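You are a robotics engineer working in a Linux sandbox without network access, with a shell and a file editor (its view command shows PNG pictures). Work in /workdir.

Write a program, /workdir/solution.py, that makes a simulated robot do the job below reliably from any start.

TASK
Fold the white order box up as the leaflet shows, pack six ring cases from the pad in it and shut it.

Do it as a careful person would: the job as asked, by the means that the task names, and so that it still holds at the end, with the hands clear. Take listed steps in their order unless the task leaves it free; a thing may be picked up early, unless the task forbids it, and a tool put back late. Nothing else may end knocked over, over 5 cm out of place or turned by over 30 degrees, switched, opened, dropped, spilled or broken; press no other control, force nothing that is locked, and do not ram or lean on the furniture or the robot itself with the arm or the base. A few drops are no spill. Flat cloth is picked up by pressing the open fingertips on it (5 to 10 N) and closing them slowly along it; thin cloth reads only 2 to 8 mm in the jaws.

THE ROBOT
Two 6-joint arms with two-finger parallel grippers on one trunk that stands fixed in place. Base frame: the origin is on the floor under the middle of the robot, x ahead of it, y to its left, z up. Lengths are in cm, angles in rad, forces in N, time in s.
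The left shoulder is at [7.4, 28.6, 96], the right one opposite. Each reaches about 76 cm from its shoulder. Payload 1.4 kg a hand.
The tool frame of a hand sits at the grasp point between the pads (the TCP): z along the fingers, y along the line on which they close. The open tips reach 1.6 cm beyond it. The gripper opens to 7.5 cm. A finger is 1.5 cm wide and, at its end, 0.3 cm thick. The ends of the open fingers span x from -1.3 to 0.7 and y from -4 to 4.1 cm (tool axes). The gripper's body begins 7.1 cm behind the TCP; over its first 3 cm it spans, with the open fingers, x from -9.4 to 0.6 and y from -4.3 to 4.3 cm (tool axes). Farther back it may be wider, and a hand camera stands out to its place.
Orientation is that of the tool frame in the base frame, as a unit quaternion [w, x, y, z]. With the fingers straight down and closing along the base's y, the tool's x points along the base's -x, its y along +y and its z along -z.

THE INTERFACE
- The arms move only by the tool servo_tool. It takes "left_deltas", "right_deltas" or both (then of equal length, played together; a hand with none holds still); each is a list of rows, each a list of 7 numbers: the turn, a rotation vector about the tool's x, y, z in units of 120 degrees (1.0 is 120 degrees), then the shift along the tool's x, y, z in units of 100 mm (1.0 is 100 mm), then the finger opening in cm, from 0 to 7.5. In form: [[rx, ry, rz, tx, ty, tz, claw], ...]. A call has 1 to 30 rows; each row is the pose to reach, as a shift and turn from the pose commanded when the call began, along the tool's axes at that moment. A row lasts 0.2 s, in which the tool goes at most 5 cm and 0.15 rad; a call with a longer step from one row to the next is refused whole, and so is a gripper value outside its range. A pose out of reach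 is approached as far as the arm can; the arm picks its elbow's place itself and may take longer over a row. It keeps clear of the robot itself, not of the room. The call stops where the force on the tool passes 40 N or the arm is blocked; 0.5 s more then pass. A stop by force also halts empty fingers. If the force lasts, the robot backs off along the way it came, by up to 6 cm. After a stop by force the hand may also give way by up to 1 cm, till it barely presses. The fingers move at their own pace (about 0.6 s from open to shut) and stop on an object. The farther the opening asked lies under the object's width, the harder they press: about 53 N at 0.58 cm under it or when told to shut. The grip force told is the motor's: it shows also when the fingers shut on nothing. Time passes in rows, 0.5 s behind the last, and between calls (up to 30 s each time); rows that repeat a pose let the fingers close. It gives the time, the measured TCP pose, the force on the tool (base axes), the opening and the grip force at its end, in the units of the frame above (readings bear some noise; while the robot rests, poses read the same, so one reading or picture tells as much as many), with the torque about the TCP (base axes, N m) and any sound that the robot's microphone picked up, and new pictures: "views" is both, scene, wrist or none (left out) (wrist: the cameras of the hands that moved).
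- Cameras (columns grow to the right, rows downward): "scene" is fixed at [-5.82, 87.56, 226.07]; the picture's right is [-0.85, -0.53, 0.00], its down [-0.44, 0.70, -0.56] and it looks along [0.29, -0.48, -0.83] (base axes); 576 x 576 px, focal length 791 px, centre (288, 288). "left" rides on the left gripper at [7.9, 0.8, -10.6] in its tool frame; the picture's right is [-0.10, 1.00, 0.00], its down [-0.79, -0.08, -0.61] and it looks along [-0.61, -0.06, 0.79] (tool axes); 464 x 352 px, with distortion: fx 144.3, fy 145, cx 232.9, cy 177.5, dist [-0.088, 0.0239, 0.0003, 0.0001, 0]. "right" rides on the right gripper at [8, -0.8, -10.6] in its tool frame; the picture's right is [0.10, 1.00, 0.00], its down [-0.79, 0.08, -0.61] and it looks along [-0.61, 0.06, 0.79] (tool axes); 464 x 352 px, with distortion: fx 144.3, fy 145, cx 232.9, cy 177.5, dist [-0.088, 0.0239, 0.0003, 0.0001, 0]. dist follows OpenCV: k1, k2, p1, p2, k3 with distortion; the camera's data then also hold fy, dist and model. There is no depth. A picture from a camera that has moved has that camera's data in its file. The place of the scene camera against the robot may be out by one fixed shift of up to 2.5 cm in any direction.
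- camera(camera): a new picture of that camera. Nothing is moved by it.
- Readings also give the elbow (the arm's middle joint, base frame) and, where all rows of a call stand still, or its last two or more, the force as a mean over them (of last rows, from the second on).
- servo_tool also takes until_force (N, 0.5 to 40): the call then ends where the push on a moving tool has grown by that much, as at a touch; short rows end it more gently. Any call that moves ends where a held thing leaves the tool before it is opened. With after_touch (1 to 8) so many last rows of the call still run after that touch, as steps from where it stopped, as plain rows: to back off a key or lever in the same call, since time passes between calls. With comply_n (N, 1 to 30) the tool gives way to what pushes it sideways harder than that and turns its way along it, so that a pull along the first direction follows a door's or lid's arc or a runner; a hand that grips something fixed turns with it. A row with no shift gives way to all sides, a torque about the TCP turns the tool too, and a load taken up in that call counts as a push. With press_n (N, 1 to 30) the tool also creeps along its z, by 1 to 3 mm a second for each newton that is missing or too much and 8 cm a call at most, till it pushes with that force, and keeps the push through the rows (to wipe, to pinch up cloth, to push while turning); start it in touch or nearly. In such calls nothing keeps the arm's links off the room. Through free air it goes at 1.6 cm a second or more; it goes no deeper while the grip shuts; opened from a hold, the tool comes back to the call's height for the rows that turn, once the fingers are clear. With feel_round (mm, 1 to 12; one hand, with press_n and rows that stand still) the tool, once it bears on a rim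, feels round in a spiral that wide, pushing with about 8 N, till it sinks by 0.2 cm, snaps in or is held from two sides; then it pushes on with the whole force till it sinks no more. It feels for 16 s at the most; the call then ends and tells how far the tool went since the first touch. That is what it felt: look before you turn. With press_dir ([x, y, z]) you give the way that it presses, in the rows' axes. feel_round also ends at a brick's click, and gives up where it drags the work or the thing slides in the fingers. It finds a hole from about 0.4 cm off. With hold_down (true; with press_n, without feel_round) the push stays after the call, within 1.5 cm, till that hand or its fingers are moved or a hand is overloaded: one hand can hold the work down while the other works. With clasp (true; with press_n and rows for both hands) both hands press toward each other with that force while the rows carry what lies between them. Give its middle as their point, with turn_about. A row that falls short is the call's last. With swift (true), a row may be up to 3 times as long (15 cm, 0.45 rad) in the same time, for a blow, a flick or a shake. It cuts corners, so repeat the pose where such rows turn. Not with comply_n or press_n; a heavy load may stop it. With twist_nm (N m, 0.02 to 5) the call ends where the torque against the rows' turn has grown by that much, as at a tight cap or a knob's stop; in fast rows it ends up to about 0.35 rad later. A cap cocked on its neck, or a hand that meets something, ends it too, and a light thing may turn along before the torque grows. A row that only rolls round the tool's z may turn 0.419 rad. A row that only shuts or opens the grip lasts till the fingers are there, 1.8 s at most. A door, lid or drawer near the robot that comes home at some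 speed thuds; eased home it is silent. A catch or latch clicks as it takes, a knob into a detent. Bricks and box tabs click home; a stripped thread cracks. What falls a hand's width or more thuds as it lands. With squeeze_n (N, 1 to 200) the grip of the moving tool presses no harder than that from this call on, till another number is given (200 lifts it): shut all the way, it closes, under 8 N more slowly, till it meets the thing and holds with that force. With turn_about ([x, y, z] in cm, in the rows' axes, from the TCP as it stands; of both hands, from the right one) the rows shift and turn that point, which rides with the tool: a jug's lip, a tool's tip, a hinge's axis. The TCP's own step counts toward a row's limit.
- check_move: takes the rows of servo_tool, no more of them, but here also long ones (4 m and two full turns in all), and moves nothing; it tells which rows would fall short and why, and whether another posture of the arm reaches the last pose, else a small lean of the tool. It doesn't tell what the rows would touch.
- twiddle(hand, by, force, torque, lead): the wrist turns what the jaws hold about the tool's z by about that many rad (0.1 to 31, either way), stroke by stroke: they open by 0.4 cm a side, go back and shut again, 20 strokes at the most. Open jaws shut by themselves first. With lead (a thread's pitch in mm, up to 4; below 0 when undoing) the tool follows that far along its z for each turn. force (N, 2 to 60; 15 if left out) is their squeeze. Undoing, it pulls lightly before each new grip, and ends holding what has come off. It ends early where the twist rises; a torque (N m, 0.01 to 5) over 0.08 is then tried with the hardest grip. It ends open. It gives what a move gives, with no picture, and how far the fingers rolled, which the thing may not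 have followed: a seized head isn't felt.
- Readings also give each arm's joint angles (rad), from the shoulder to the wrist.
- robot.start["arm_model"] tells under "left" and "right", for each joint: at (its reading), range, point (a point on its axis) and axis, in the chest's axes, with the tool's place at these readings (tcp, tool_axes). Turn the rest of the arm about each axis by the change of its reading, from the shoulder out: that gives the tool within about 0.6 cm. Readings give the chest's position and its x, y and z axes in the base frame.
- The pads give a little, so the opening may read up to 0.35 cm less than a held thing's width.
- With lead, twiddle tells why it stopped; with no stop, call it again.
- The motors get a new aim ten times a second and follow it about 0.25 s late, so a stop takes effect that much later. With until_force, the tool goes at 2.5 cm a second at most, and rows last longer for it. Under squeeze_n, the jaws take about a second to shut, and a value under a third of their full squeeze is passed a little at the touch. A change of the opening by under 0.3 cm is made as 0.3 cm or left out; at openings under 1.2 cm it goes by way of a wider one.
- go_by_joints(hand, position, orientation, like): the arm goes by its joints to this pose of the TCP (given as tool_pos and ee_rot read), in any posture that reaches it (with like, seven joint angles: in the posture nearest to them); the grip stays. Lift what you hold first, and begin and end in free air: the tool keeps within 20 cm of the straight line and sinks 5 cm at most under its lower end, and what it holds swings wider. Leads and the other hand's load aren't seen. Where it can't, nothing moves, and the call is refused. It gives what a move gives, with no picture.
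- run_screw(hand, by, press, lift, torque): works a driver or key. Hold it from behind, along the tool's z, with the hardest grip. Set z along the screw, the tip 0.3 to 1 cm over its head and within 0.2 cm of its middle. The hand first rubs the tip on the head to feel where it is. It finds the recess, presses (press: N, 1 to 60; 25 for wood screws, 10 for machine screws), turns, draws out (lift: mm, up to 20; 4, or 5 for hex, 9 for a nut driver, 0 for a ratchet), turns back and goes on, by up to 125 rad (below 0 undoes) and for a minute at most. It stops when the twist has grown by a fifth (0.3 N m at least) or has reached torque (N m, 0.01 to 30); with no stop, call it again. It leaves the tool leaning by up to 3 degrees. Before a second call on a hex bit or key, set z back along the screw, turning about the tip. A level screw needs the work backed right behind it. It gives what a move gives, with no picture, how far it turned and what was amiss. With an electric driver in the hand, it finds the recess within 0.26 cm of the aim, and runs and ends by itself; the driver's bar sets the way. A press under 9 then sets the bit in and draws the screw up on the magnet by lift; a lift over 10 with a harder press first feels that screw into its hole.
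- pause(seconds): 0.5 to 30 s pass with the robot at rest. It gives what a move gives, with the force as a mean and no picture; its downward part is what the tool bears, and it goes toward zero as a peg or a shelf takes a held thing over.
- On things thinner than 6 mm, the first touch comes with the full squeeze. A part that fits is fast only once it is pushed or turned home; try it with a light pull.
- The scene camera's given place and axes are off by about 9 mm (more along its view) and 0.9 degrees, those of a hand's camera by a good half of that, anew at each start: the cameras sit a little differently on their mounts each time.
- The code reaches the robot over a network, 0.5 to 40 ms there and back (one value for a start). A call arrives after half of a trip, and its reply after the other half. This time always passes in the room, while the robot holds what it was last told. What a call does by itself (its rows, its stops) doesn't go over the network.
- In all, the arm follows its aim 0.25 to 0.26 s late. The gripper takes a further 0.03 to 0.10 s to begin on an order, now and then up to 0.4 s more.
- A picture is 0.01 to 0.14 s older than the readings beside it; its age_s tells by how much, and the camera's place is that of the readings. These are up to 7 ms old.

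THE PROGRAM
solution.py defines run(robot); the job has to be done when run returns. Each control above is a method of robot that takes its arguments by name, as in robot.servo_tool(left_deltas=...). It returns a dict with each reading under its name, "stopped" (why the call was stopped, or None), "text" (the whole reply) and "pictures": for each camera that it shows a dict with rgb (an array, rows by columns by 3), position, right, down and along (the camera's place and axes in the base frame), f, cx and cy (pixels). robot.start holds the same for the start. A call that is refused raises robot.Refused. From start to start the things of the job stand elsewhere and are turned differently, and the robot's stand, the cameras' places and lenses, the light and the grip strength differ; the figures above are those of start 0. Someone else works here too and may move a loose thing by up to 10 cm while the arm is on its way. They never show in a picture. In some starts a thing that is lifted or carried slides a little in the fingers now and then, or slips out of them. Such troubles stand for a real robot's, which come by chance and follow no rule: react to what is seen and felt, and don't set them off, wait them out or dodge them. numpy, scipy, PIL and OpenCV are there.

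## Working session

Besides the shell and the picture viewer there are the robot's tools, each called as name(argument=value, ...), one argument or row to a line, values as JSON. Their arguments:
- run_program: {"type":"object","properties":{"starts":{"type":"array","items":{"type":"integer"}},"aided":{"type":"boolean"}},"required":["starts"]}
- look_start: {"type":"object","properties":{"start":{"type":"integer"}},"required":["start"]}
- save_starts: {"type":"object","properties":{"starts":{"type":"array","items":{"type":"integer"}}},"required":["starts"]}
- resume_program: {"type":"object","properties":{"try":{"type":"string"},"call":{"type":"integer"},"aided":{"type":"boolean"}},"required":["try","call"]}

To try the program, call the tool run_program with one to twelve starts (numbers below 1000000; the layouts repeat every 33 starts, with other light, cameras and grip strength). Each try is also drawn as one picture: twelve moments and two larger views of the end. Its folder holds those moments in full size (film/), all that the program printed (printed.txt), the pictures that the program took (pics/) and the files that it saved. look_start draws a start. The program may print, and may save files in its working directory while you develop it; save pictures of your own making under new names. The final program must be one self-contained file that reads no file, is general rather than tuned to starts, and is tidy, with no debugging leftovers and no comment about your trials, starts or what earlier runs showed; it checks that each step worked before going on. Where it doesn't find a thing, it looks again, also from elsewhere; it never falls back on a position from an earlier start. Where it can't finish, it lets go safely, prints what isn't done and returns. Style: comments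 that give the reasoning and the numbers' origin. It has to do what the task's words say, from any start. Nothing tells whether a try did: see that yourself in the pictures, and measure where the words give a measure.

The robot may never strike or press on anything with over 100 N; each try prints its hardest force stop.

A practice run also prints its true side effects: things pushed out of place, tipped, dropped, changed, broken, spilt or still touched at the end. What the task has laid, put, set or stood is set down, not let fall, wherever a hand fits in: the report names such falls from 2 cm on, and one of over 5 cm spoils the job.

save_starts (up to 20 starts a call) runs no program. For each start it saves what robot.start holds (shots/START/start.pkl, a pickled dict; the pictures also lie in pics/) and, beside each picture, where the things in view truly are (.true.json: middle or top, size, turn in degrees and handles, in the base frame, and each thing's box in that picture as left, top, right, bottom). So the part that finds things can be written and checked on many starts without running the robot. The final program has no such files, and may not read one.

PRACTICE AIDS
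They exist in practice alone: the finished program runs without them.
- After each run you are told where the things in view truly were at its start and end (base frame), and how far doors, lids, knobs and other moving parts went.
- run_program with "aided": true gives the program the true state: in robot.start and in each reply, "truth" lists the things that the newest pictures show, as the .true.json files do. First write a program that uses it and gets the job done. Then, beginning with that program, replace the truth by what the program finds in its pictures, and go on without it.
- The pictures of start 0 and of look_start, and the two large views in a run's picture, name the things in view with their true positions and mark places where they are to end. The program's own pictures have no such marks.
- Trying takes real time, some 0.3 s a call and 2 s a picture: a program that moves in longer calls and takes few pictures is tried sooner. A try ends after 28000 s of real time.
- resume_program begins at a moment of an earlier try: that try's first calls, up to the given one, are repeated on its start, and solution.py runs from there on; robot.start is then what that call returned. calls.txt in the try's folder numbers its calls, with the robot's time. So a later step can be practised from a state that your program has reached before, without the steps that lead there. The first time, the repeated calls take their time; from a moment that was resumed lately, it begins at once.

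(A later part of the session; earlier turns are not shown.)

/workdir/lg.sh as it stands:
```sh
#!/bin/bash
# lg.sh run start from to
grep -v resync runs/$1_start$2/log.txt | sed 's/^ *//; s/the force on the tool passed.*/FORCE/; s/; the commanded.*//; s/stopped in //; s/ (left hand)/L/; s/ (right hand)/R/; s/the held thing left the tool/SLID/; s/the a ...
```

```bash
cd /workdir && cat src/g_lid.py
```

```text
# ----------------------------------------------------------------------------------------------- lid

def bend_flap(rig, box, lean):
    """Lean the lid's flap in, past upright."""
    c = best_crease(rig, box, 'lid flap', Crease.leaning, 44)
    height, leaning = lean_over(rig, c, 2, min(lean, c.most_lean(Crease.leaning, 56)))
    rig.move(c.arm, *leaning[-1:] * 10)
    report('pressed', rig, c, lean)
    rig.move(c.arm, *leaning[::-1])
    box.angles['lid flap'] = 68
    unclamp(rig, c, height)


def roll_onto(rig, box, name):
    """Start a flat wing: take the lid by its flap and roll the whole box over onto the wing, which stays on the table."""
    arm, s = rig.left, np.sign(LEVEL_CREASES[name][0][0])
    pivot = box.at(s * WING_X, 22)
    need(box.at(s * (WING_X + 3), 22)[0] > rig.edge, f'the {name}')

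    def rolled(c, angle):
        tip, R = arm.tip(c.pose(0, c.width - 2.8, 0, 0))
        roll = turn(s * np.radians(angle) * box.axes[:, 1])
        return arm.aim(pivot + roll @ (tip - pivot), roll @ R, 0, -min(6, angle / 2) * UP, box.at(s * 12, 25))

    def most(c):
        if min(map(arm.slack, (c.hover(), c.pose(0, 1, 0, 0)))) < 0.05:
            return -1
        return next((a - 5 for a in range(5, 56, 5) if arm.slack(rolled(c, a)) < 0.05), 55)

    slants = (0, 10, -10, 20, -20, 30, -30, 37, -37)
    c = max((Crease(arm, box, 'lid flap', flip, -s * 3, slant) for slant in slants for flip in (1, -1)), key=most)
    way = [rolled(c, angle) for angle in np.linspace(0, most(c), 10)]
    need(most(c) >= 35 and rig.clear(arm, way), f'the {name}')
    height = clamp(rig, c, 2.8)
    rig.move(arm, *way, *way[-1:] * 6, *way[::-1])
    unclamp(rig, c, height)


def start_lid(rig, box):
    """Take the lid by its flap and lift its end off the table."""
    c = best_crease(rig, box, 'lid flap', Crease.leaning, 44)
    height, most = c.width - 2, c.most_lean(Crease.leaning, 58)

    def at(angle, lean, gap=0.0, out=0.0):
        R, t = box.folded({'back wall': 0.7 * angle, 'lid': 0.3 * angle}).panel_poses()['lid']
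        hinge = R @ [0, FLAP_Y, CARD / 2] + t - c.origin
        r = height + out
        return c.pose(hinge @ c.out - r * sin(lean), hinge[2] + r * cos(lean), lean, gap, OUTER, -angle / 60)

    way = [w for w in (at(angle, angle) for angle in np.linspace(0, most, 10)) if c.arm.slack(w) > 0.02]
    with holding_floor(rig, rig.right, box, 2, 15):
        clamp(rig, c, 2)
        rig.move(c.arm, *way, *way[-1:] * 6, *[at(angle, lean) for angle, lean in ((40, 40), (30, 32), (22, 26), (18, 22), (18, 22))])
        rig.fly(c.arm, at(18, 10, 1.5), at(18, 0, 2.5, 1), at(18, 0, 4, 2), at(18, 0, 4, 4),
                c.pose(1, 14, 0, 4), c.pose(5, 14, 0, 0))
    box.angles |= {'back wall': 6, 'lid': 0}


def on_lid(arm, box, back, lid, d, lean=45, push=0.0, off=0.0):
    """Waypoint with the shut fingers on the lid's outside, d from its crease, for these angles of the creases."""
    R = hand_axes(box, -22, lean, 0)
    tip, _, normal = touch_from_behind(box.folded({'back wall': back, 'lid': lid}), 'lid', (0, LID_Y + d), R)
    return arm.aim(tip - off * normal, R, 0, push * normal, tip)


def behind_lid(arm, box, Y, z, lean):
    return arm.aim(box.at(0, Y, z), hand_axes(box, -22, lean, 0), 0)


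def standing_lid(arm, box):
    """Waypoints that come down behind the lid, get under its end and swing it upright."""
    back, lid = max(box.angles['back wall'], 6), max(box.angles['lid'], 3)
    _, Y, z = box.local(arm.tip(on_lid(arm, box, back, lid, 13, off=0.7))[0])
    z, Y_free = max(z, 0.7), max(Y + 6, 22)
    way = [behind_lid(arm, box, Y_free, max(z + 6, 12), 20), behind_lid(arm, box, Y + 4.5, z + 0.5, 45 if z < 4 else 37), behind_lid(arm, box, Y, z, 45)]
    steps = [(b, l, 13, 0.8) for b, l in np.linspace([back, lid], [max(back, 58), max(lid, 20)], 8)[1:]]
    steps += [(max(back, b), max(lid, 22), d, push) for b, d, push in ((66, 11.5, 1), (75, 10, 1.2), (84, 8, 1.5))]
    return way + [on_lid(arm, box, b, l, d, push=push) for b, l, d, push in steps]


def raise_back(rig, box):
    """Crease the back wall by pushing it against the ears. The hand then waits behind the lid, which stays half open."""
    arm = rig.left
    way = standing_lid(arm, box) + [on_lid(arm, box, 90, 25, d, push=push) for d, push in ((6, 2), (4, 2.5), *[(3, 3.5)] * 8)]
    away = [behind_lid(arm, box, *place) for place in ((10, 7, 45), (15, 7, 45), (20, 7, 45), (26, 10, 35), (29, 16, 20))]
    with holding_floor(rig, rig.right, box, 2, 15):
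        need(rig.clear(arm, way + away), 'the lid')
        rig.travel(arm, way[0])
        rig.move(arm, *way[1:])
        rig.fly(arm, *away)
    box.angles |= {'back wall': 37, 'lid': 3}


def pushing_lid(arm, box, *steps):
    """Waypoints on the lid over an upright back wall, for steps of its angle, the distance from its crease and the push."""
    return [on_lid(arm, box, 90, lid, d, np.interp(lid, [30, 84], [42, 20]), push) for lid, d, push in steps]


def lid_over(arm, box):
    """Waypoints that push the lid over until the flap hangs before the front wall. A push at its middle keeps the back wall up."""
    back, lid = box.angles['back wall'], box.angles['lid']
    if lid < 25:
        way, steps = standing_lid(arm, box), ((30, 8.5, 1.8), (40, 9, 1.9), (48, 9, 2), (56, 9, 2))
    else:                                       # bent as it is, its wings would land on the ears unless the back wall rises first
        way = [behind_lid(arm, box, 24, 14, 30), behind_lid(arm, box, 16, 7, 42), on_lid(arm, box, back, lid, 1.5, 42, off=1.5)]
        way += [on_lid(arm, box, b, lid, 1.5, 42, push) for b, push in np.linspace([back, 0], [90, 3], 6)]
        steps = [(max(lid, l), d, push) for l, d, push in ((48, 1.5, 3), (52, 3, 2.7), (56, 5, 2.4), (59, 7, 2.2))]
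    return way + pushing_lid(arm, box, *steps, (62, 9, 2), (65, 9, 2))


def stopping(arm, box, R):
    """The right hand's ways to stand on the table before the front wall and to leave there."""
    def at(out, z, press=0.0):
        return arm.aim(box.at(0, FRONT_Y - 0.45 - out, z), R, 0, -press * UP)

    return ([at(2, z) for z in (9, 4, 1.5)] + [at(1, 1)] + [at(0, z) for z in (0.9, 0.9, 0.9, 0.5)] +
            [at(0, 0.25, press) for press in (0, 4, 8, 12)], [at(0, 0.25, 5), at(0.3, 1), at(3.5, 5), at(3.5, 10)])


def on_flap(arm, box, R, lid, angle, push, r=3.0, off=0.0):
    """Waypoint with the shut fingers on the flap's outside, r from its crease, over an upright back wall."""
    shape = box.folded({'back wall': 90, 'lid': lid, 'lid flap': angle})
    tip, _, normal = touch_from_behind(shape, 'lid flap', (-2, FLAP_Y + r), R)
    return arm.aim(tip - off * normal, R, 0, push * normal)


def lid_felt(arm, box):
    """The lid's angle, by where the finger that presses on it stands. Its middle is 0.4 cm off the card's."""
    _, Y, z = box.local(arm.tip()[0]) - [0, BACK_Y, LID_Y - BACK_Y + CARD / 2]
    return np.degrees(np.arctan2(-Y, z) + 0.4 / np.hypot(Y, z))


def shut_lid(rig, box):
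    """The left hand pushes the lid over. The right one first keeps the box from sliding away, then tucks the flap in."""
    left, right = rig.arms
    flap, over, lowered = min(box.angles['lid flap'], 66), lid_over(left, box), partial(pushing_lid, left, box)
    home = lowered((86, 9, 4), (90, 9, 5), (90, 9, 7))

    def tuck(place, R, lid):
        sweep = [on_flap(right, place, R, lid, angle, push) for angle, push in np.linspace([flap, 0], [116, 2.4], 7)]
        return [on_flap(right, place, R, lid, flap, 0, off=2.5), *sweep]

    def away(R):
        return [right.aim(box.at(0, Y, z), R, 0) for Y, z in ((-9, 6.5), (-13, 10))]

    def feasible(R):
        return rig.clear(right, sum(stopping(right, box, R), []) + tuck(box, R, 62) + [on_flap(right, box, R, 79, 116, 2.4)] + away(R))

    options = (hand_axes(box, x, y, plate) for y in (-40, -50) for x in (0, -10, -20, -30) for plate in (0, -30))
    R, = need(next(([R] for R in options if feasible(R)), None), 'the lid flap')
    need(rig.clear(left, over + home), 'the lid')
    if isinstance(rig, Rehearsal):              # the rest goes by feel
        return
    stop, aside = stopping(right, box, R)
    rig.travel(right, stop[0])
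    rig.move(right, *stop[1:])
    rig.travel(left, over[0])
    rig.move(left, *np.repeat(over[1:], 3, 0))
    slid = box.moved(*box.at(0, min(0, box.local(right.tip()[0])[1] - FRONT_Y + 0.45))[:2], box.yaw)      # up to the finger
    log('    felt', lid_felt(left, slid))
    if lid_felt(left, slid) < 54:               # a wing stands on a wall
        rig.move(left, *over[-3::-2], over[0])
        return rig.park(right, left)
    rig.move(right, *np.repeat(aside, 3, 0))
    rig.move(right, *np.repeat(tuck(slid, R, lid_felt(left, slid)), 3, 0))
    # The right finger goes down with the flap. Too high it would push the box, too low it would hold the lid up.
    for lid in np.arange(67, 85, 2.5):
        rig.move(right, *[on_flap(right, slid, R, min(lid_felt(left, slid) + 3.5, 79), 116, 2.4)] * 3)
        rig.move(left, *lowered((lid, 9, np.interp(lid, [65, 81], [2, 4]))) * 3)
        log('    felt', lid_felt(left, slid))
    rig.move(right, *np.repeat(away(R), 3, 0))
    report('tuck', rig, box, True)
    if lid_felt(left, slid) > 78:               # a flap that stands on the wall stops the lid at 75 degrees
        rig.move(left, *np.repeat(home, 4, 0))
        box.angles |= {'back wall': 90, 'lid': 90, 'lid flap': 90}
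    else:
        box.angles |= SPRUNG_OPEN
    box.x, box.y = slid.x, slid.y
    rig.park(right, left)
```

```bash
cd /workdir && for s in 169 172 174 177 178 181 183 185 189 188 191 193; do echo == $s; grep -E "felt" runs/110_start$s/log.txt | awk '{printf "%.0f ", $NF}' | cut -c1-200; echo; grep -E "tuck " runs/110_start$s/log.txt | cut -c1-220 | head -3; done
```

```text
== 169
64 66 68 71 76 79 81 86 88 

    tuck [-0.6 -0.   5.6] bw=88 l=92 lf=87 llw=90 rlw=87 mv [-0.3  0.3]
== 172
64 65 66 68 71 75 80 84 88 

    tuck [-0.5  0.   5.6] bw=88 l=93 lf=87 llw=91 rlw=90 mv [-0.2 -0. ]
== 174
65 66 69 72 75 80 83 85 88 

    tuck [-0.5 -0.1  5.5] bw=88 l=93 lf=87 llw=90 rlw=88 mv [-0.4  0.7]
== 177
64 67 70 73 77 80 83 86 89 

    tuck [-0.7 -0.   5.4] bw=88 l=93 lf=87 llw=88 rlw=91 mv [-0.3  0.5]
== 178
65 66 68 71 75 80 83 86 89 

    tuck [-0.6  0.   5.5] bw=88 l=93 lf=87 llw=90 rlw=87 mv [-0.6  0.5]
== 181
64 66 68 70 74 78 84 85 88 

    tuck [-0.4  0.1  5.6] bw=88 l=93 lf=87 llw=89 rlw=89 mv [-0.1  0.3]
== 183
64 66 69 72 75 79 82 86 88 

    tuck [-0.6 -0.1  5.6] bw=88 l=93 lf=87 llw=89 rlw=91 mv [-0.3  0.3]
== 185
62 63 66 68 71 77 80 85 87 

    tuck [-0.4 -0.2  5.7] bw=88 l=91 lf=88 llw=90 rlw=91 mv [0.  0.2]
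== 189
63 64 66 69 71 74 79 81 83 

    tuck [-0.3 -0.1  6. ] bw=87 l=89 lf=90 llw=88 rlw=91 mv [-0.3 -0.4]
== 188
43 43 44 43 43 43 44 43 43 43 43 44 43 43 44 43 

== 191
64 68 69 69 70 70 70 71 71 65 67 70 74 78 80 81 82 83 65 67 71 74 78 80 82 83 84 66 68 71 74 77 80 83 83 84 65 67 71 74 78 80 82 83 84 66 68 71 75 78 80 82 83 84 65 67 70 73 77 80 81 

    tuck [-0.4 -0.3  6.6] bw=90 l=84 lf=52 llw=89 rlw=93 mv [-0.2  0.3]
    tuck [-0.9 -0.3  6.3] bw=90 l=86 lf=38 llw=89 rlw=93 mv [-0.   1.1]
    tuck [-1.  -0.3  6.2] bw=90 l=86 lf=31 llw=89 rlw=93 mv [-0.   1.3]
== 193
65 68 70 70 70 71 71 71 71 66 68 70 70 70 71 71 71 71 66 67 70 75 78 80 82 83 84 66 68 72 76 79 81 83 84 85 67 68 71 75 78 81 83 84 85 66 67 71 74 78 80 83 84 85 66 68 71 74 77 80 82 84 85 

    tuck [-0.4 -0.   8. ] bw=90 l=73 lf=92 llw=88 rlw=90 mv [-0.7  0.5]
    tuck [-0.5 -0.4  6.5] bw=90 l=84 lf=49 llw=88 rlw=90 mv [-0.7  0.7]
    tuck [-0.9 -0.4  6.2] bw=90 l=86 lf=36 llw=88 rlw=90 mv [-0.4  1.4]
```

```bash
cd /workdir && cat src/j_job.py
```

```text
# ----------------------------------------------------------------------------------------------- job

class Job:
    """The steps of the leaflet, each checked in pictures and repeated where it has not worked."""

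    def __init__(self, rig):
        self.rig, self.left, self.right = rig, rig.left, rig.right
        self.box = self.pad = self.farthest = None
        self.home = 14                          # the y at which the box suits both arms best
        self.loose = SIDES + ['inner wall']     # the creases that are being worked on
        self.seen = False                       # whether the box was looked at since it was last touched
        self.locked = False                     # whether the front wall is home
        self.packed = 0                         # how many cases have been set down in it
        self.unsuited = {}                      # for each step, the places where it was out of reach after all

    # ---- looking

    def fit(self, views, loose, *guesses):
        """The box as some views show it, and the share of its edges that they confirm.

        At the right place that is 0.35 to 0.75, by the light and the camera. At a wrong one it stays under 0.35.
        """
        def merit(box):                         # a fit that rests on few points says nothing
            return agreement(box, clues)[1] > 40 * len(views), sum(clue.score(box, PANELS) for clue in clues)

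        clues, boxes = [Clues(view, self.farthest) for view in views], []
        for guess, reach, swing in [(guess, 4, 12) for guess in (*guesses, self.box)] + [(self.box, 13, 30)]:
            boxes += [follow(guess, clues, loose, reach, swing)]
            if 'front wall' in loose and self.rig.clicks:
                boxes += [follow(guess.folded(LOCKED), clues, BACK_EARS, reach, swing)]
            box = max(boxes, key=merit)
            share = agreement(box, clues)[0] * merit(box)[0]
            report('fit', self.box, box, loose, share, agreement(box, clues)[1])
            if share > 0.4:
                break
        return box, share

    def look(self, arm=None):
        """Find the box and the angles of its loose creases. What is doubtful or unexpected has to be seen twice."""
        if self.seen:
            return self.box.angles
        if not arm:
            arm = self.left
            self.rig.park(self.right)
        views, earlier = [], []
        for pair in islice(outlooks(self.rig, arm, self.box, self.loose), 6):
            for waypoint in pair:
                self.rig.travel(arm, waypoint)
                views += [self.rig.view(arm)]
            keep('look', views[-2:], self.box)
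            box, share = self.fit(views[-2:], self.loose, *earlier)
            if share > 0.4 and apart(box, self.box) < 3.5 and all(abs(box.angles[n] - self.box.angles[n]) < 35 for n in PANELS):
                self.box, self.seen = box, True
            elif share > 0.3 and earlier and apart(box, *earlier) < 1.5:
                self.box = self.box.moved(box.x, box.y, box.yaw)
                joint = self.fit(views[-4:], self.loose, box)[0]
                self.box, self.seen = joint if apart(joint, box) < 1.5 else box, True
            elif share > 0.3:
                earlier = [box]
            if self.seen:
                return self.box.angles
        raise Trouble('the box is not to be seen')

    def look_for_pad(self):
        """Find the pad's outline, which the box has to keep off."""
        views = []
        for y in (-12, -27, -42, 3, 18):
            views += [overview(self.rig, self.right, np.array([max(38, self.rig.edge + 11), y, TABLE + 19]))]
            self.pad = find_pad(views, self.rig.edge)
            if len(views) > 1 and self.pad is not None:
                log('pad', self.pad.round(1).tolist())
                return self.rig.park(self.right)
        raise Trouble('the pad is not to be seen')

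    # ---- making room

    def room(self, box):
        """How far the box could move toward the pad, and how far away from the robot."""
        points = box.rim()
        rim = np.concatenate([np.linspace(a, b, 25) for a, b in zip(self.pad, np.roll(self.pad, 1, 0))])
        low = points[points[:, 2] < TABLE + 3.6, None, :2] - rim              # lower than the cases' tops
        # Behind the box stands its leaflet. The table is taken to be free only as far as the blank lay, or 57 cm.
        return np.min(low[..., 1], where=abs(low[..., 0]) < 2, initial=99), self.farthest - points[:, 0].max()

    def suits(self, box, steps, margin):
        to_pad, to_leaflet = self.room(box)
        if to_pad < self.pad_room - 1.5 * (1 - margin) or to_leaflet < 1.5 * (margin - 1) or box.x < self.rig.edge + 6:
            return False
        if min(box.y - self.home, to_pad - self.pad_room) > 4:        # other things stand at the table's left end
            return False
        try:
            for step in steps:
                step(Rehearsal(self.rig, margin), box.folded({}))
        except OutOfReach:
            return False
        return True

    @property
    def pad_room(self):
        return 1.6 if self.locked else 4     # until the front is locked a hand works in front of it

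    def best_place(self, steps, unsuited, margins):
        """The place nearest to the usual one at which the steps can be done."""
        usual, places = max(41, self.rig.edge + 9.5), []
        for x, yaw in product(usual + np.arange(-6, 9.1, 1.5), range(-32, 33, 8)):
            least = self.home - self.room(self.box.moved(x, self.home, yaw))[0] + self.pad_room + 0.01
            places += [self.box.moved(x, y, yaw) for y in {max(y, least) for y in (self.home - 6, self.home)}]
        places = [box for box in places if all(apart(box, other) > 2.5 for other in unsuited)]
        places.sort(key=lambda box: abs(box.x - usual) + 0.4 * abs(box.y - self.home) + 0.15 * abs(box.yaw))
        return need(next((box for margin in margins for box in places if self.suits(box, steps, margin)), None), 'every place for the box')

    def slide_to(self, goal):
        """Slide the box to a place, or a part of the way."""
        box = self.box
        if box.yaw - goal.yaw > 70:             # a half turn goes by stages, with the lid passing on the robot's side
            goal = box.moved(self.rig.edge + 16, max(box.y, self.home), box.yaw - 60)
        path = []
        for place in np.linspace([box.x, box.y, box.yaw], [goal.x, goal.y, goal.yaw], 3 + int(apart(box, goal)))[1:]:
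            path += [box.moved(*place)]
            path[-1].y += np.clip(1 - self.room(path[-1])[0], 0, len(path))
        handles = sorted(SIDES, key=lambda name: -box.angles[name])
        for step in [partial(carry, path=path)] + [partial(lift, name=name) for name in handles if box.angles[name] < 12] + [
                partial(carry, path=path[:len(path) // 2])]:
            try:
                return step(self.rig, box)
            except OutOfReach:
                self.rig.park(self.left)
        raise Trouble('the box cannot be moved')

    def place(self, *steps, unsuited=(), margins=(1, 0.4, 0)):
        """Bring the box to where these steps can be done, unless it is there."""
        missed = []                             # goals that a slide has ended just beside
        for _ in range(10):
            self.rig.park(self.right, self.left)
            if all(apart(self.box, other) > 1.2 for other in unsuited) and self.suits(self.box, steps, 0):
                return
            goal = self.best_place(steps, [*unsuited, *missed[1::2]], margins)
            if apart(self.box, goal) < 1.2:     # aim as far beyond it; after two such misses another goal is taken
                missed += [goal]
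                goal = goal.moved(2 * goal.x - self.box.x, 2 * goal.y - self.box.y, 2 * goal.yaw - self.box.yaw)
            log('place', self.box.x, self.box.y, self.box.yaw, '->', goal.x, goal.y, goal.yaw)
            self.look()
            self.slide_to(goal)
            self.seen = False
            self.look()
        raise Trouble('the box could not be put in a place to work at')

    def place_for_folding(self, names, *steps):
        """The less the hand can lean over a panel, the more it drags the box instead of folding the panel."""
        for lean in (43, 40, 37):
            with suppress(OutOfReach):
                return self.place(*[partial(overbend, name=name, least_lean=lean) for name in names], *steps, margins=[1])
        self.place(*[partial(overbend, name=name) for name in names], *steps)

    def attempt(self, step, **options):
        """Do a step. If it turns out to be out of reach, move the box instead."""
        if self.room(self.box)[0] < -0.3:       # the box has crept up to the pad
            with suppress(OutOfReach):
                self.place(partial(step, **options))
        self.seen = False
        try:
            step(self.rig, self.box, **options)
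            return True
        except OutOfReach as why:
            log('  cannot', step.__name__, why, DEV.get('short'))
            unsuited = self.unsuited.setdefault((step, str(options)), [])
            unsuited += [self.box.folded({})]
            self.place(partial(step, **options), unsuited=unsuited)
            return False

    # ---- the leaflet's steps

    def start_panel(self, name, goal):
        """Get a flat panel off the table, up to an angle of `goal`."""
        for _ in range(10):
            angle = self.look()[name]
            if angle > goal:
                return
            self.attempt(stand if angle > 9 else roll_onto if name in WINGS else lift, name=name)
        raise Trouble(f'the {name} does not come off the table')

    def fold_square(self, name, goal):
        """Fold a panel until it rests about square."""
        for _ in range(8):
            self.start_panel(name, 15)
            if self.box.angles[name] > goal:
                return
            self.place_for_folding([name])
            goal -= self.attempt(overbend, name=name)             # further tries gain less and less
        raise Trouble(f'the {name} does not stay up')

    def raise_sides(self):
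        self.place_for_folding(SIDES)
        for name in sorted(SIDES, key=lambda name: -self.box.angles[name]):
            self.loose += [ear for ear in FRONT_EARS + BACK_EARS if PANELS[ear][0] == name and ear not in self.loose]
            self.fold_square(name, 86)

    def set_ears(self, names, goal):
        for slack in (0, 0, 0, 2, 4, 6, 8, 10):
            angles = self.look()
            open_ones = [name for name in names if angles[name] < goal - slack]
            if not open_ones:
                return
            self.attempt(fold_ears, names=open_ones)
        raise Trouble('the ears do not stay folded in')

    def turn_ears_in(self):
        self.start_panel('inner wall', 10)      # the ears would be in the way of that later
        self.set_ears(BACK_EARS, 86)
        self.set_ears(FRONT_EARS, 76)

    def close_front(self):
        """Roll the front strip over the ears. The sides have to stand square, or the ears' tops wedge in the fold."""
        self.loose = SIDES + FRONT_EARS + BACK_EARS + STRIP
        upright = dict.fromkeys(SIDES, 84)
        for _ in range(16):
            angles = self.look()
            leaning = [name for name in SIDES if angles[name] < upright[name]]
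            if angles['front wall'] > 75:       # unless it is locked, it springs back to about 50
                self.box, self.locked = self.box.folded(LOCKED), True
                return
            if min(angles[name] for name in FRONT_EARS) < 65:
                self.set_ears(FRONT_EARS, 74)
            elif leaning:                       # folding an ear pulls its side wall outward
                for name in leaning:
                    upright[name] -= 3 * self.attempt(stand, name=name)
            elif sum(angles[name] for name in STRIP) < 9:
                self.attempt(lift, name='inner wall')
            else:
                self.attempt(raise_front if angles['front wall'] < 32 else lock_front)
        raise Trouble('the front wall does not lock')

    def fold_flap(self):
        """The flap has to rest near 70 degrees. Flatter, it cannot be tucked in. Squarer, it does not keep the lid shut."""
        self.start_panel('lid flap', 30)
        lean = 40
        for goal in (64, 64, 62, 60, 55):
            if self.attempt(bend_flap, lean=lean):
                if self.look()['lid flap'] > goal:
                    return
                lean += min(12, 1.5 * (69 - self.box.angles['lid flap']))
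        raise Trouble('the lid flap does not stay up')

    def crease_lid(self):
        """Crease the flap and the wings while the table backs the lid. A wing under 85 degrees lands on the side wall."""
        self.loose, self.seen, self.home = BACK_EARS + WINGS + ['lid flap'], False, 11
        at_the_flap = partial(lift, name='lid flap'), partial(bend_flap, lean=44)
        try:
            self.place_for_folding(WINGS, *at_the_flap, *[partial(roll_onto, name=name) for name in WINGS])
        except OutOfReach:
            self.place(*at_the_flap)
        self.fold_flap()
        for name in WINGS:
            self.start_panel(name, 9)
        for name in WINGS:
            self.fold_square(name, 87)

    def raise_lid(self):
        def all_at_the_lid(rig, box):
            packing_plan(rig, box.moved(box.x + 0.5, box.y + 0.7, box.yaw))     # the box creeps a little
            for step in (start_lid, raise_back, packing_plan, shut_lid):
                step(rig, box)

        self.home = 4
        for goal in (84, 90, 93):
            self.set_ears(BACK_EARS, goal)      # the back wall would jam on them
            self.place(all_at_the_lid)
            for _ in range(4):
                angles = self.look()
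                if angles['back wall'] + angles['lid'] < 2.5:
                    if self.attempt(start_lid):
                        self.loose = BACK_EARS + COVER
                elif self.attempt(raise_back):
                    break
            if self.look(self.right)['back wall'] > 25:
                return
        raise Trouble('the back wall does not stay up')

    # ---- packing and shutting

    def cases_in(self, view):
        """The ring cases that a view shows in the box and those outside it, each as centre and yaw."""
        inside, outside = [], []
        for centre, yaw, score in find_cases(view):
            X, Y, _ = self.box.local(centre)
            off_pad = -cv2.pointPolygonTest(self.pad, centre[:2].tolist(), True)
            if abs(X) < SIDE_X and abs(Y) < BACK_Y:
                inside += [(centre, yaw)]
            elif off_pad < 1 or score > 0.6 and (off_pad < 12 or np.hypot(X, Y) < 25):        # other things are blue, too
                outside += [(centre, yaw)]
        return inside, outside

    def next_case(self):
        """The case outside the box that is nearest to the arm, so that the hand's camera passes over none."""
        middle = np.r_[self.pad.mean(0), TABLE + 17]
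        for point in (middle - [7, 0, 0], middle + [-12, 10, 0], middle + [2, -6, 0], self.box.at(-8, -14, 19), self.box.at(8, -12, 19)):
            cases = self.cases_in(overview(self.rig, self.right, point))[1]
            if cases:
                return min(cases, key=lambda case: np.linalg.norm(case[0] - self.right.root))

    def pack_one(self, centre, yaw, index):
        """Try to bring a case to the place with this index. True if it was held until it stood there."""
        rig, arm = self.rig, self.right
        for _ in range(3):                      # look again from close by, in case it has been moved
            heading, slant, there = choose_grip(arm, centre, yaw, packing_plan(rig, self.box)[index][2])
            rig.travel(arm, case_grip(arm, centre, heading, slant, OPEN, 7))
            cases = self.cases_in(rig.view(arm))[1]
            if not cases:
                return False
            before, (centre, yaw) = centre, min(cases, key=lambda case: np.linalg.norm(case[0] - centre))
            if np.linalg.norm(centre - before) < 2:
                break
        heading, slant, there = choose_grip(arm, centre, yaw, packing_plan(rig, self.box)[index][2])
        report('case', centre, yaw, heading, slant, there)
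        if not pick_case(rig, centre, heading, slant):
            return False
        try:
            return self.bring_case(index, there)
        except Trouble:                         # back onto the pad with it
            rig.travel(arm, case_grip(arm, centre, heading, slant, CASE - 0.4, 5.5), 3)
            set_case(rig, centre, heading, slant)
            raise

    def bring_case(self, index, slant):
        """Carry the held case over its place, check that the box is still there and set the case down."""
        rig, arm = self.rig, self.right
        for rise in (6.2, 7, 6.2):
            place, heading, _ = packing_plan(rig, self.box)[index]
            rig.travel(arm, case_grip(arm, place, heading, slant, CASE - 0.4, rise), 3)       # the arm sags as it swings
            if not holds_case(arm):
                return False
            before, view = self.box, rig.view(arm)
            keep('over', [view], self.box)
            box, share = self.fit([view], [])
            if share > 0.3 and apart(box, before) < 1:          # two views found it better than this one can
                break
            self.box = box if share > 0.4 else before
        set_case(rig, *packing_plan(rig, self.box)[index][:2], slant)
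        return True

    def count_cases(self):
        """The centres of the cases in the box."""
        self.seen = False
        self.look(self.right)
        views = [overview(self.rig, self.right, self.box.at(X, -1, 17)) for X in (7, 1)]
        keep('count', views, self.box)
        centres = []
        for centre, _ in sum((self.cases_in(view)[0] for view in views), []):
            if all(np.linalg.norm(centre - other) > 3 for other in centres):
                centres += [centre]
        return centres

    def free_places(self, centres):
        return [i for i, (place, *_) in enumerate(packing_plan(self.rig, self.box))
                if all(abs(self.box.axes.T @ (centre - place)).max() > 4.3 for centre in centres)]

    def pack(self):
        self.loose = COVER
        if not self.suits(self.box, [packing_plan], 0):
            self.place(packing_plan, shut_lid)
        free = self.free_places(self.count_cases() if self.packed else [])
        for _ in range(14):
            case = self.next_case()
            if case and free and self.pack_one(*case, free[0]):
                free, self.packed = free[1:], self.packed + 1
                if free:
                    continue
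            centres = self.count_cases()        # one may have slipped from the fingers into the box
            log('count', [self.box.local(centre)[:2].round(1).tolist() for centre in centres])
            if len(centres) >= 6 or self.packed >= 6 and not case:
                return
            free = self.free_places(centres)
        raise Trouble('not all six ring cases are in the box')

    def shut(self):
        def looks_shut():                       # with the flap standing on the wall these add up to 163
            return self.box.angles['back wall'] + self.box.angles['lid'] > 172

        for _ in range(6):
            self.rig.park(self.right)
            if not looks_shut() and not self.attempt(shut_lid):
                continue
            if not self.count_cases():
                if looks_shut():
                    return
            elif self.box.angles['lid'] > 60:   # from the front, a lid that has sprung open can pass for a shut one
                self.box, self.seen = self.box.folded(SPRUNG_OPEN), False
                self.look(self.right)
                if looks_shut():
                    self.box = self.box.folded(SPRUNG_OPEN)
        raise Trouble('the lid does not stay shut')

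    def prepare(self):
        self.box = survey(self.rig)
        self.look_for_pad()
        self.farthest = 0
        self.farthest = max(57, self.rig.edge + 31, -self.room(self.box)[1])

    def withdraw(self):
        for arm in (self.right, self.left):
            try:
                self.rig.park(arm)
            except (Trouble, self.rig.robot.Refused) as trouble:
                print(f'The {arm.name} hand is not parked: {trouble}.')


def apart(a, b):
    """How far, roughly, the walls of one box are from those of another."""
    return np.hypot(a.x - b.x, a.y - b.y) + abs(a.yaw - b.yaw) / 4


def main(robot):
    job = Job(Rig(robot))
    stages = [('finding the things', job.prepare), ('raising the sides', job.raise_sides), ('turning the ears in', job.turn_ears_in),
              ('locking the front wall', job.close_front), ('creasing the lid', job.crease_lid),
              ('raising the back wall', job.raise_lid), ('packing', job.pack), ('shutting the lid', job.shut)]
    setbacks = 0
    while stages and setbacks < 3:              # a stage begins from what it sees, so it can be begun anew
        try:
            stages[0][1]()
            log('DONE', stages[0][0], stamp())
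            stages.pop(0)
        except (Trouble, robot.Refused, ValueError) as trouble:         # the last, where a fit has no solution
            print(f'Setback in {stages[0][0]}: {trouble}.')
            log('SETBACK', trouble, DEV.get('short'))
            setbacks, job.seen = setbacks + 1, False
            job.withdraw()
    job.withdraw()
    if stages:
        print(f'Not done: {", ".join(name for name, _ in stages)}.')
```

```bash
cd /workdir && for s in 191 193 188; do echo == $s; n=$(grep -v resync runs/110_start$s/log.txt | grep -n "DONE packing" | cut -d: -f1); ./lg.sh 110 $s $((n-3)) $((n+26)) 170; done
```

```text
== 191
#789/1122s set_case
#800/1132s see 0.44/653 at 41.2 3.6 -0 err 0.2 -0.4 -0.3 bw=37? l=4 lf=70
count [[5.8, 3.3], [5.6, -2.7], [0.2, -3.1], [0.4, 3.0], [-5.3, 3.3], [-5.6, -2.9]]
DONE packing #810/1142s
#812/1146s shut_lid
felt 63.6
felt 67.83
felt 68.95
felt 69.43
felt 69.68
felt 70.14
felt 70.21
felt 70.84
felt 70.81
tuck [-0.4 -0.3  6.6] bw=90 l=84 lf=52 llw=89 rlw=93 mv [-0.2  0.3]
#851/1209s BAD 0.38/568 at 40.2 4.7 -1 err 0.3 0.6 -0.2 bw=51(46) l=43(48) lf=69(49)
#851/1209s see 0.40/568 at 40.2 4.7 -1 err 0.3 0.6 -0.2 bw=51(46) l=43(48) lf=69(49)
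#859/1222s BAD 0.34/546 at 40.3 3.8 -1 err 0.4 -0.3 -0.2 bw=46? l=47? lf=52(49)
#859/1222s BAD 0.40/536 at 40.3 3.8 -1 err 0.4 -0.3 -0.2 bw=46? l=47? lf=52(49)
#859/1222s see 0.42/539 at 40.3 3.8 -1 err 0.4 -0.3 -0.2 bw=46? l=47? lf=52(49)
#859/1222s see 0.40/1100 at 40.2 3.8 -1 err 0.3 -0.3 -0.1 bw=46? l=47? lf=52
#871/1253s shut_lid
felt 64.96
felt 66.54
felt 69.62
felt 73.93
felt 77.71
felt 79.65
felt 81.27
felt 82.37
== 193
#787/1164s set_case
#798/1174s see 0.47/650 at 41.6 3.5 -1 err 0.6 -0.2 -0.8 bw=38? l=1 lf=69
count [[5.9, 3.6], [5.6, -2.5], [0.2, -2.8], [0.0, 3.6], [-5.4, 3.6], [-5.6, -2.9]]
DONE packing #806/1181s
#808/1185s shut_lid
felt 64.73
felt 67.96
felt 69.55
felt 69.71
felt 70.4
felt 70.57
felt 70.69
felt 70.91
felt 71.49
tuck [-0.4 -0.   8. ] bw=90 l=73 lf=92 llw=88 rlw=90 mv [-0.7  0.5]
#847/1247s BAD 0.37/679 at 41.2 3.4 -2 err 0.7 -0.1 -1.0 bw=48? l=46 lf=72
#847/1247s BAD 0.36/677 at 41.2 3.4 -2 err 0.7 -0.1 -1.0 bw=48? l=46 lf=72
#855/1258s BAD 0.38/587 at 41.2 3.4 -2 err 0.7 -0.1 -0.8 bw=48? l=46 lf=73
#855/1258s see 0.44/590 at 41.2 3.5 -2 err 0.7 -0.0 -0.7 bw=48? l=45 lf=73
#866/1275s shut_lid
felt 65.59
felt 67.52
felt 69.72
felt 70.12
felt 70.26
felt 70.62
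felt 70.75
felt 70.91
felt 71.37
tuck [-0.5 -0.4  6.5] bw=90 l=84 lf=49 llw=88 rlw=90 mv [-0.7  0.7]
== 188
STOP right hand out of reach, approached as far as the arm can: row 5 (row 5: the arm would meet the robot's body; short by 0.9 cm and 0.017 rad)
#770/1091s see 0.49/518 at 37.2 4.5 -18 err 0.4 -0.3 0.2 bw=38? l=-1 lf=73
count [[-6.0, 3.6], [5.1, 3.7], [-0.4, 3.6], [-5.8, -2.4], [-0.5, -2.4], [5.1, -2.3]]
DONE packing #780/1101s
#782/1105s shut_lid
felt 43.13
#803/1142s BAD 0.37/562 at 36.8 4.4 -16 err 0.3 -0.1 0.1 bw=46? l=17? lf=75
#803/1142s see 0.53/560 at 36.8 4.3 -16 err 0.3 -0.2 0.2 bw=45? l=18? lf=74
#814/1159s shut_lid
felt 43.34
#834/1195s see 0.41/614 at 36.5 3.9 -15 err 0.2 -0.2 -0.2 bw=46? l=19? lf=75
#844/1207s shut_lid
felt 43.54
#865/1244s see 0.48/612 at 36.6 3.7 -16 err 0.2 0.0 0.2 bw=50? l=16? lf=77(73)
#877/1257s shut_lid
felt 43.16
#897/1293s see 0.50/615 at 36.5 3.5 -15 err 0.3 -0.1 0.1 bw=49? l=19? lf=76(73)
#909/1306s shut_lid
felt 43.3
#929/1342s BAD 0.39/615 at 36.6 3.0 -16 err 0.3 -0.2 0.2 bw=47? l=20? lf=75
#929/1342s BAD 0.38/614 at 36.6 3.0 -16 err 0.3 -0.2 0.2 bw=47? l=20? lf=75
#937/1352s BAD 0.38/592 at 36.7 3.4 -16 err 0.4 0.2 0.0 bw=51? l=18? lf=77? !rlw=91(75)
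#937/1352s see 0.45/590 at 36.7 3.4 -16 err 0.4 0.2 0.0 bw=51? l=18? lf=77? !rlw=91(75)
#949/1368s shut_lid
felt 43.48
#969/1403s see 0.43/615 at 36.6 3.1 -16 err 0.2 0.0 0.1 bw=49? l=18? lf=76(73)
SETBACK the lid does not stay shut #373/517sleft hand would fall short: row 13, 14 (row 13: the arm would meet the robot's body; short by 0.8 cm and 0.07 rad; no clear po
#981/1417s shut_lid
felt 43.66
#1002/1453s BAD 0.31/612 at 36.6 2.8 -16 err 0.3 -0.1 0.1 bw=46? l=21? lf=74
```

```bash
cd /workdir && cat dev.py | head -150; cat exp48.py
```

```text
# ---- dev hooks
import pickle, os, glob, sys, time
np.set_printoptions(precision=2, suppress=True, linewidth=200)
_LOG = open('log.txt', 'w', buffering=1)
DEV = {'spy': None, 'job': None, 'trace': {}, 'n0': 0, 't': 0}
def log(*a): print(*[round(float(v), 2) if isinstance(v, (float, np.floating)) else v for v in a], file=_LOG)
TRUE = {'box': None, 'seen': set(), 'cases': []}
def note_truth(reply):
    DEV['t'] = reply.get('t', DEV['t'])
    if not reply.get('truth'): return
    box = TRUE['box'] = TRUE['box'] or Box(0, 0, 0); TRUE['seen'] = set(); TRUE['cases'] = []
    for t in reply['truth']:
        n = t['name']
        if n == 'white order box': box.x, box.y, box.yaw = *t['centre'][:2], (t['yaw'] + 90) % 360 - 90; TRUE['tilt'] = t.get('tilt', 0); TRUE['seen'].add('floor')
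        elif n.startswith('white order box ') and 'now' in t: box.angles[n[16:]] = t['now']; TRUE['seen'].add(n[16:])
        elif n == 'pad':
            if 'pad' in TRUE and np.linalg.norm(TRUE['pad'] - t['centre']) > 0.7: log('   PAD MOVED', stamp(), (t['centre'] - TRUE['pad']).round(1)); del TRUE['pad']
            TRUE.setdefault('pad', np.array(t['centre']))
        elif n == 'ring case': TRUE['cases'].append((np.array(t['centre']), t['yaw'], t.get('tilt', 0)))
def short(n): return ''.join(w[0] for w in n.split())
def brief(box): return ' '.join('%s=%.0f' % (short(n), a) for n, a in box.angles.items() if abs(a) > 1.5)
def why(rig):
    return ' | '.join(l for l in rig.reply['text'].split('\n') if 'stopped' in l or 'reach' in l)[:170]
def stamp(): return '#%d/%.0fs' % (DEV['n0'] + (DEV['spy'].n if DEV['spy'] else 0), DEV['t'])
class Spy:
    """passes calls on, notes the truth, counts calls"""
    def __init__(s, robot): s.r = robot; s.start = robot.start; s.Refused = robot.Refused; s.n = 0; note_truth(robot.start); DEV['spy'] = s
    def __getattr__(s, name):
        def call(**k):
            if DEV['t'] > DEV.get('limit', 1e9): raise SystemError('dev time limit')
            s.n += 1; r = getattr(s.r, name)(**k); note_truth(r)
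            if name == 'check_move' and 'fall short' in r['text']: DEV['short'] = stamp() + r['text'][:260].replace('\n', ' ')
            for l in r['text'].split('\n'):
                if any(w in l for w in ('click', 'thud', 'crack')): log('   SOUND', stamp(), l[:100])
            return r
        return call
def keep(tag, views, box):
    item = (tag, [(v.data, v.R, v.p, v.nudge.copy(), v.arm and v.arm.name) for v in views], box and (box.x, box.y, box.yaw, dict(box.angles)),
            TRUE['box'] and (TRUE['box'].x, TRUE['box'].y, TRUE['box'].yaw, dict(TRUE['box'].angles)), set(TRUE['seen']), list(TRUE['cases']), stamp())
    with open('kept.pkl', 'ab') as f: pickle.dump(item, f)
def save_state():
    j = DEV['job']
    if j is None or j.pad is None: return
    state = dict(arms=[(a.offsets, a.shift, a.mount, a.sent) for a in j.rig.arms], edge=j.rig.edge, pad=j.pad, far=j.farthest, loose=list(j.loose), home=j.home, locked=j.locked, box=(j.box.x, j.box.y, j.box.yaw, dict(j.box.angles)))
    with open('states.pkl', 'ab') as f: pickle.dump((DEV['n0'] + DEV['spy'].n, state), f)
def load_state(job, run, call):
    best = None
    with open('/workdir/runs/%s/states.pkl' % run, 'rb') as f:
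        while True:
            try: n, state = pickle.load(f)
            except EOFError: break
            if n <= call: best = state
    for a, v in zip(job.rig.arms, best['arms']): a.offsets, a.shift, a.mount = v[:3]; a.lost = True
    job.rig.edge, job.pad, job.farthest, job.home, job.box = best['edge'], best['pad'], best['far'], best['home'], Box(*best['box'])
    DEV['n0'] = call; job.loose = best.get('loose', job.loose); job.locked = best.get('locked', False)
    for a in job.rig.arms: job.rig.fly(a, a.sent)
def report(kind, *a):
    T = TRUE['box']
    if kind == 'fit':
        old, box, loose, share, count = a
        text = ' '.join('%s=%.0f%s' % (short(n), box.angles[n], '(%.0f)' % T.angles[n] if T and n in TRUE['seen'] and abs(T.angles[n] - box.angles[n]) > 2.5 else '' if not T or n in TRUE['seen'] else '?') for n in loose)
        if T: text += ''.join(' !%s=%.0f(%.0f)' % (short(n), box.angles[n], T.angles[n]) for n in TRUE['seen'] if n not in loose and abs(T.angles[n] - box.angles[n]) > 9)
        err = ' err %.1f %.1f %.1f' % (box.x - T.x, box.y - T.y, box.yaw - T.yaw) if T and 'floor' in TRUE['seen'] else ''
        log('  %s %s %.2f/%d at %.1f %.1f %.0f%s %s' % (stamp(), 'see' if share > 0.4 else 'BAD', share, count, box.x, box.y, box.yaw, err, text))
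    elif kind == 'rolled':
        rig, c = a
        if T and not isinstance(rig, Rehearsal): log('    rolled', c.along, c.slant, np.round(c.now(), 1), 'w %.1f' % c.arm.width, ' '.join('%s=%.0f' % (short(n), T.angles[n]) for n in SIDES + STRIP), 'mv', c.box.local(T.at(0, 0))[:2].round(1), 'left', c.box.local(rig.left.tip()[0]).round(1))
    elif kind == 'pinched':
        rig, c = a
        if T and not isinstance(rig, Rehearsal): log('    pinched', np.round(c.now(), 1), 'w %.1f g %.0f' % (c.arm.width, c.arm.grip), 'true %.0f' % T.angles[c.name])
    elif kind == 'hand':
        rig, box, arm, w = a
        if not isinstance(rig, Rehearsal): R = box.axes.T @ arm.tip(w)[1]; log('    hand', np.degrees(np.arctan2(-R[:2, 2], -R[2, 2])).round(), round(np.degrees(np.arctan2(-R[1, 0], -R[0, 0]))), 'slack %.2f' % arm.slack(w))
    elif kind == 'tuck':
        rig, box, picture = a
        if T and not isinstance(rig, Rehearsal): log('    tuck', box.local(rig.left.tip()[0]).round(1), ' '.join('%s=%.0f' % (short(n), T.angles[n]) for n in COVER + WINGS), 'mv', box.local(T.at(0, 0))[:2].round(1))
    elif kind == 'pressed':
        rig, c, most = a
        if T and not isinstance(rig, Rehearsal): log('    pressed', most, (c.along, c.slant, c.flip), np.round(c.now(), 1), 'w %.1f f %.0f' % (c.arm.width, np.linalg.norm(c.arm.force)), 'true %.0f' % T.angles[c.name], 'mv', c.box.local(T.at(0, 0))[:2].round(1))
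    else:
        centre, yaw = a[:2]
        true = min(TRUE['cases'], key=lambda c: np.linalg.norm(c[0] - centre)) if TRUE['cases'] else None
        log('  %s case' % stamp(), centre[:2].round(1), [round(float(v)) for v in a[1:]], *(['err', (centre - true[0])[:2].round(1), round((yaw - true[1] + 45) % 90 - 45)] if true else []))
def _announce(name):
    f = globals()[name]
    def g(rig, *a, **k):
        if not isinstance(rig, Rehearsal): save_state(); log(stamp(), name, *[v for v in [*a, *k.values()] if isinstance(v, str)])
        return f(rig, *a, **k)
    g.__name__ = name; globals()[name] = g
for _n in 'lift stand overbend bend_flap carry fold_ear raise_front lock_front press_tabs roll_onto start_lid raise_back shut_lid pick_case set_case'.split(): _announce(_n)
_move = Rig.move
def _traced(self, arm, *way):
    n = DEV['trace'].get(sys._getframe(1).f_code.co_name)
    if not n or isinstance(self, Rehearsal): return _move(self, arm, *way)
    box = DEV['job'].box
    for i in range(0, len(way), n):
        ok = _move(self, arm, *way[i:i + n]); T = TRUE['box']
        ch = ' '.join('%s=%.0f' % (short(k), v) for k, v in T.angles.items() if (k in DEV['names'] if 'names' in DEV else k in TRUE['seen'] and (k in COVER or k in WINGS and abs(v - 90) > 5))) if T else ''
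        log('      ', arm.name[0], box.local(arm.tip()[0]).round(1), 'w %.1f g %.0f f %.0f' % (arm.width, arm.grip, np.linalg.norm(arm.force)), ch, *(['mv', (T.at(0, 0) - box.at(0, 0))[:2].round(1), round(T.yaw - box.yaw)] if T else []))
        if not ok: return False
    return True
Rig.move = _traced
_init = Job.__init__
def _job(self, rig): _init(self, rig); DEV['job'] = self
Job.__init__ = _job
def exact_state(job, run, call):
    best = None
    with open('/workdir/runs/%s/states.pkl' % run, 'rb') as f:
        while True:
            try: n, state = pickle.load(f)
            except EOFError: break
            if n <= call: best = state
    for a, v in zip(job.rig.arms, best['arms']): a.offsets, a.shift, a.mount, a.sent = v
    job.rig.edge, job.pad, job.farthest, job.home, job.box = best['edge'], best['pad'], best['far'], best['home'], Box(*best['box'])
    DEV['n0'] = call; job.loose = best['loose']; job.locked = best['locked']


def run(robot):
    job = Job(Rig(Spy(robot))); rig = job.rig
    if robot.start['t'] > 900:
        exact_state(job, '103_start151', 689)
        shut_lid(rig, job.box)
        job.loose = COVER; job.seen = False; job.look(job.right)
    else:
        load_state(job, '103_start159', 327); DEV['n0'] = 319
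        job.box = job.box.folded({}); box = job.box; arm = job.right
        take = rig.take
        def noisy(reply):
            take(reply)
            if DEV.get('noisy'): log('q', np.degrees(arm.q).round(), 'tip', box.local(arm.tip()[0]).round(1), 'F', arm.force.round(), reply['t'], '|', ' '.join(l for l in reply['text'].split('\n') if ':' not in l[:25] or 'stop' in l)[:300])
            return reply
        rig.take = noisy
        with holding_floor(rig, rig.left, box):
            DEV['noisy'] = 1
            dry = Rehearsal(rig, 0); ways = []
            dry.move = dry.travel = lambda a, *w: ways.append(w) or True
            fold_ear(dry, box.folded({}), 'right front ear')
            rig.travel(arm, ways[0][0]); log('first', np.degrees(ways[0][0][:6]).round())
            for i in range(0, 8, 2):
                rig.move(arm, *ways[1][i:i + 2]); log('sent', np.degrees(arm.sent[:6]).round(), TRUE['box'].angles['right side'], TRUE['box'].angles['right front ear'])
                if i in (2, 4): robot.camera(camera='scene'); robot.camera(camera='right')
            DEV['noisy'] = 0
```

```bash
cd /workdir && n=$(grep -v resync runs/110_start188/log.txt | grep -n "DONE locking" | cut -d: -f1); ./lg.sh 110 188 $((n)) $((n+75)) 150 | grep -v -E "case|hand "
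```

```text
DONE locking the front wall #361/512s
place 40.94 13.94 0.19 -> 35.0 11 -16
#388/530s see 0.65/546 at 40.9 14.3 0 err 0.0 0.3 0.2 lbe=96 rbe=92 llw=6(0) rlw=1? lf=4(0)
#388/530s carry
#402/554s see 0.64/514 at 34.9 11.1 -15 err 0.0 0.1 0.8 lbe=95? rbe=91 llw=5? rlw=0? lf=3?
#410/558s lift lid flap
pinched [-0.1  0.2 -0.6] w 3.8 g 30 true 4
#424/577s see 0.66/512 at 34.7 10.6 -15 err -0.0 0.1 0.5 lbe=95 rbe=91 llw=6(0) rlw=-0? lf=26(23)
#424/577s stand lid flap
#436/595s see 0.66/514 at 34.3 10.8 -16 err -0.2 0.0 0.0 lbe=95 rbe=91 llw=5(0) rlw=-2? lf=45
#436/595s bend_flap
STOP row 16L: SLID
pressed 40 (3.5, 0, 1) [-1.4  1.7 39.3] w 0.2 f 4 true 129 mv [ 0.2 -0.2]
#454/626s see 0.65/513 at 34.0 10.4 -16 err -0.1 0.0 -0.2 lbe=94 rbe=90 llw=5(0) rlw=-1? lf=72
#454/626s roll_onto left lid wing
#467/648s see 0.65/522 at 33.8 10.1 -16 err -0.1 0.1 0.6 lbe=94 rbe=90 llw=26 rlw=-1? lf=72
#467/648s roll_onto right lid wing
#481/672s see 0.65/521 at 33.5 9.6 -17 err -0.1 0.0 -0.1 lbe=94 rbe=90 llw=26? rlw=19? lf=72?
#483/675s overbend left lid wing
pressed 44 (0, -12, -1) [-3.6  0.3 44.3] w 1.0 f 14 true 158 mv [0.6 0.3]
#498/706s see 0.63/617 at 33.7 9.9 -17 err -0.1 0.1 -0.0 lbe=95 rbe=90 llw=91? rlw=20? lf=71?
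#501/710s overbend right lid wing
STOP row 30L: BLOCKED
pressed 54 (0, 0, 1) [-2.8  1.4 57.5] w 1.0 f 1 true 134 mv [-0.4  0. ]
#518/744s see 0.59/599 at 34.3 10.1 -16 err 0.1 0.2 0.1 lbe=96 rbe=92 llw=91 rlw=90 lf=72
DONE creasing the lid #518/744s
place 34.28 10.15 -15.86 -> 41.0 4 0
#526/747s carry
#526/747s carry
#539/768s see 0.61/623 at 37.2 7.1 -9 err -0.0 -0.1 0.7 lbe=94 rbe=90 llw=91 rlw=91 lf=71
#547/771s start_lid
#568/804s see 0.65/691 at 37.2 7.4 -9 err 0.0 0.2 0.7 lbe=95 rbe=91 bw=12 l=-1 lf=73
#568/804s raise_back
STOP row 5L: FORCE
#589/829s BAD 0.39/583 at 37.5 5.6 -16 err 0.4 -0.1 0.1 lbe=93? rbe=88(91) bw=40? l=-4(-1) lf=113(74)
#589/829s BAD 0.39/583 at 37.5 5.6 -16 err 0.4 -0.1 0.1 lbe=93? rbe=88(91) bw=40? l=-4(-1) lf=113(74)
#597/842s BAD 0.32/564 at 37.4 5.7 -15 err 0.3 0.0 0.6 lbe=94 rbe=91? bw=31(10) l=4(-1) lf=70(74)
#597/842s BAD 0.31/591 at 37.4 5.7 -15 err 0.3 0.0 0.5 lbe=94 rbe=90? bw=15(10) l=17(-1) lf=106(74)
#597/842s BAD 0.24/588 at 37.4 5.8 -15 err 0.3 0.1 0.8 lbe=94 rbe=90? bw=14(10) l=16(-1) lf=103(74)
#605/863s BAD 0.35/564 at 37.6 5.5 -16 err 0.5 -0.2 0.1 lbe=94? rbe=88? bw=24? l=12(-1) lf=110(74)
#605/863s BAD 0.27/568 at 37.6 5.6 -16 err 0.5 -0.1 0.1 lbe=95? rbe=89? bw=18? l=16(-1) lf=102(74)
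#605/863s BAD 0.30/551 at 37.5 5.6 -16 err 0.4 -0.1 0.2 lbe=95? rbe=89? bw=13? l=19(-1) lf=94(74)
#605/863s see 0.53/1043 at 37.5 5.7 -16 err 0.4 0.0 0.3 lbe=95? rbe=90? bw=8? l=2(-1) lf=72
#610/896s fold_ear right back ear
#626/918s see 0.60/608 at 36.9 5.0 -17 err 0.1 0.2 0.8 lbe=94 rbe=96 bw=10 l=-5 lf=75 !rlw=91(75)
#634/921s raise_back
#650/944s see 0.42/534 at 37.1 4.8 -18 err 0.3 -0.0 0.3 lbe=97? rbe=95? bw=39? l=3(0) lf=85(73)
DONE raising the back wall #650/944s
#665/964s see 0.41/151 at 37.3 4.7 -17 err 0.5 -0.1 0.5  !lf=85(73)
#681/984s BAD 0.38/259 at 37.0 4.6 -17 err 0.2 -0.2 1.0  !lf=85(73)
#681/984s see 0.40/256 at 37.0 4.6 -17 err 0.2 -0.2 1.0  !lf=85(73)
#697/1006s BAD 0.34/263 at 37.0 5.0 -17 err 0.2 0.2 0.6  !lf=85(73)
#697/1006s BAD 0.35/263 at 37.0 5.0 -17 err 0.2 0.2 0.5  !lf=85(73)
#715/1028s BAD 0.31/154 at 37.1 4.5 -18 err 0.3 -0.3 0.3  !lf=85(73)
#715/1028s see 0.44/152 at 37.1 4.5 -18 err 0.3 -0.3 0.3  !lf=85(73)
#731/1048s BAD 0.27/247 at 36.9 4.5 -17 err 0.1 -0.3 0.6  !lf=85(73)
#731/1048s BAD 0.24/246 at 36.9 4.5 -17 err 0.1 -0.3 0.6  !lf=85(73)
#734/1052s BAD 0.20/249 at 37.0 4.5 -18 err 0.2 -0.3 0.3  !lf=85(73)
#734/1052s BAD 0.20/249 at 37.0 4.5 -18 err 0.2 -0.3 0.3  !lf=85(73)
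#737/1055s see 0.42/252 at 37.1 4.6 -17 err 0.3 -0.2 0.6  !lf=85(73)
```

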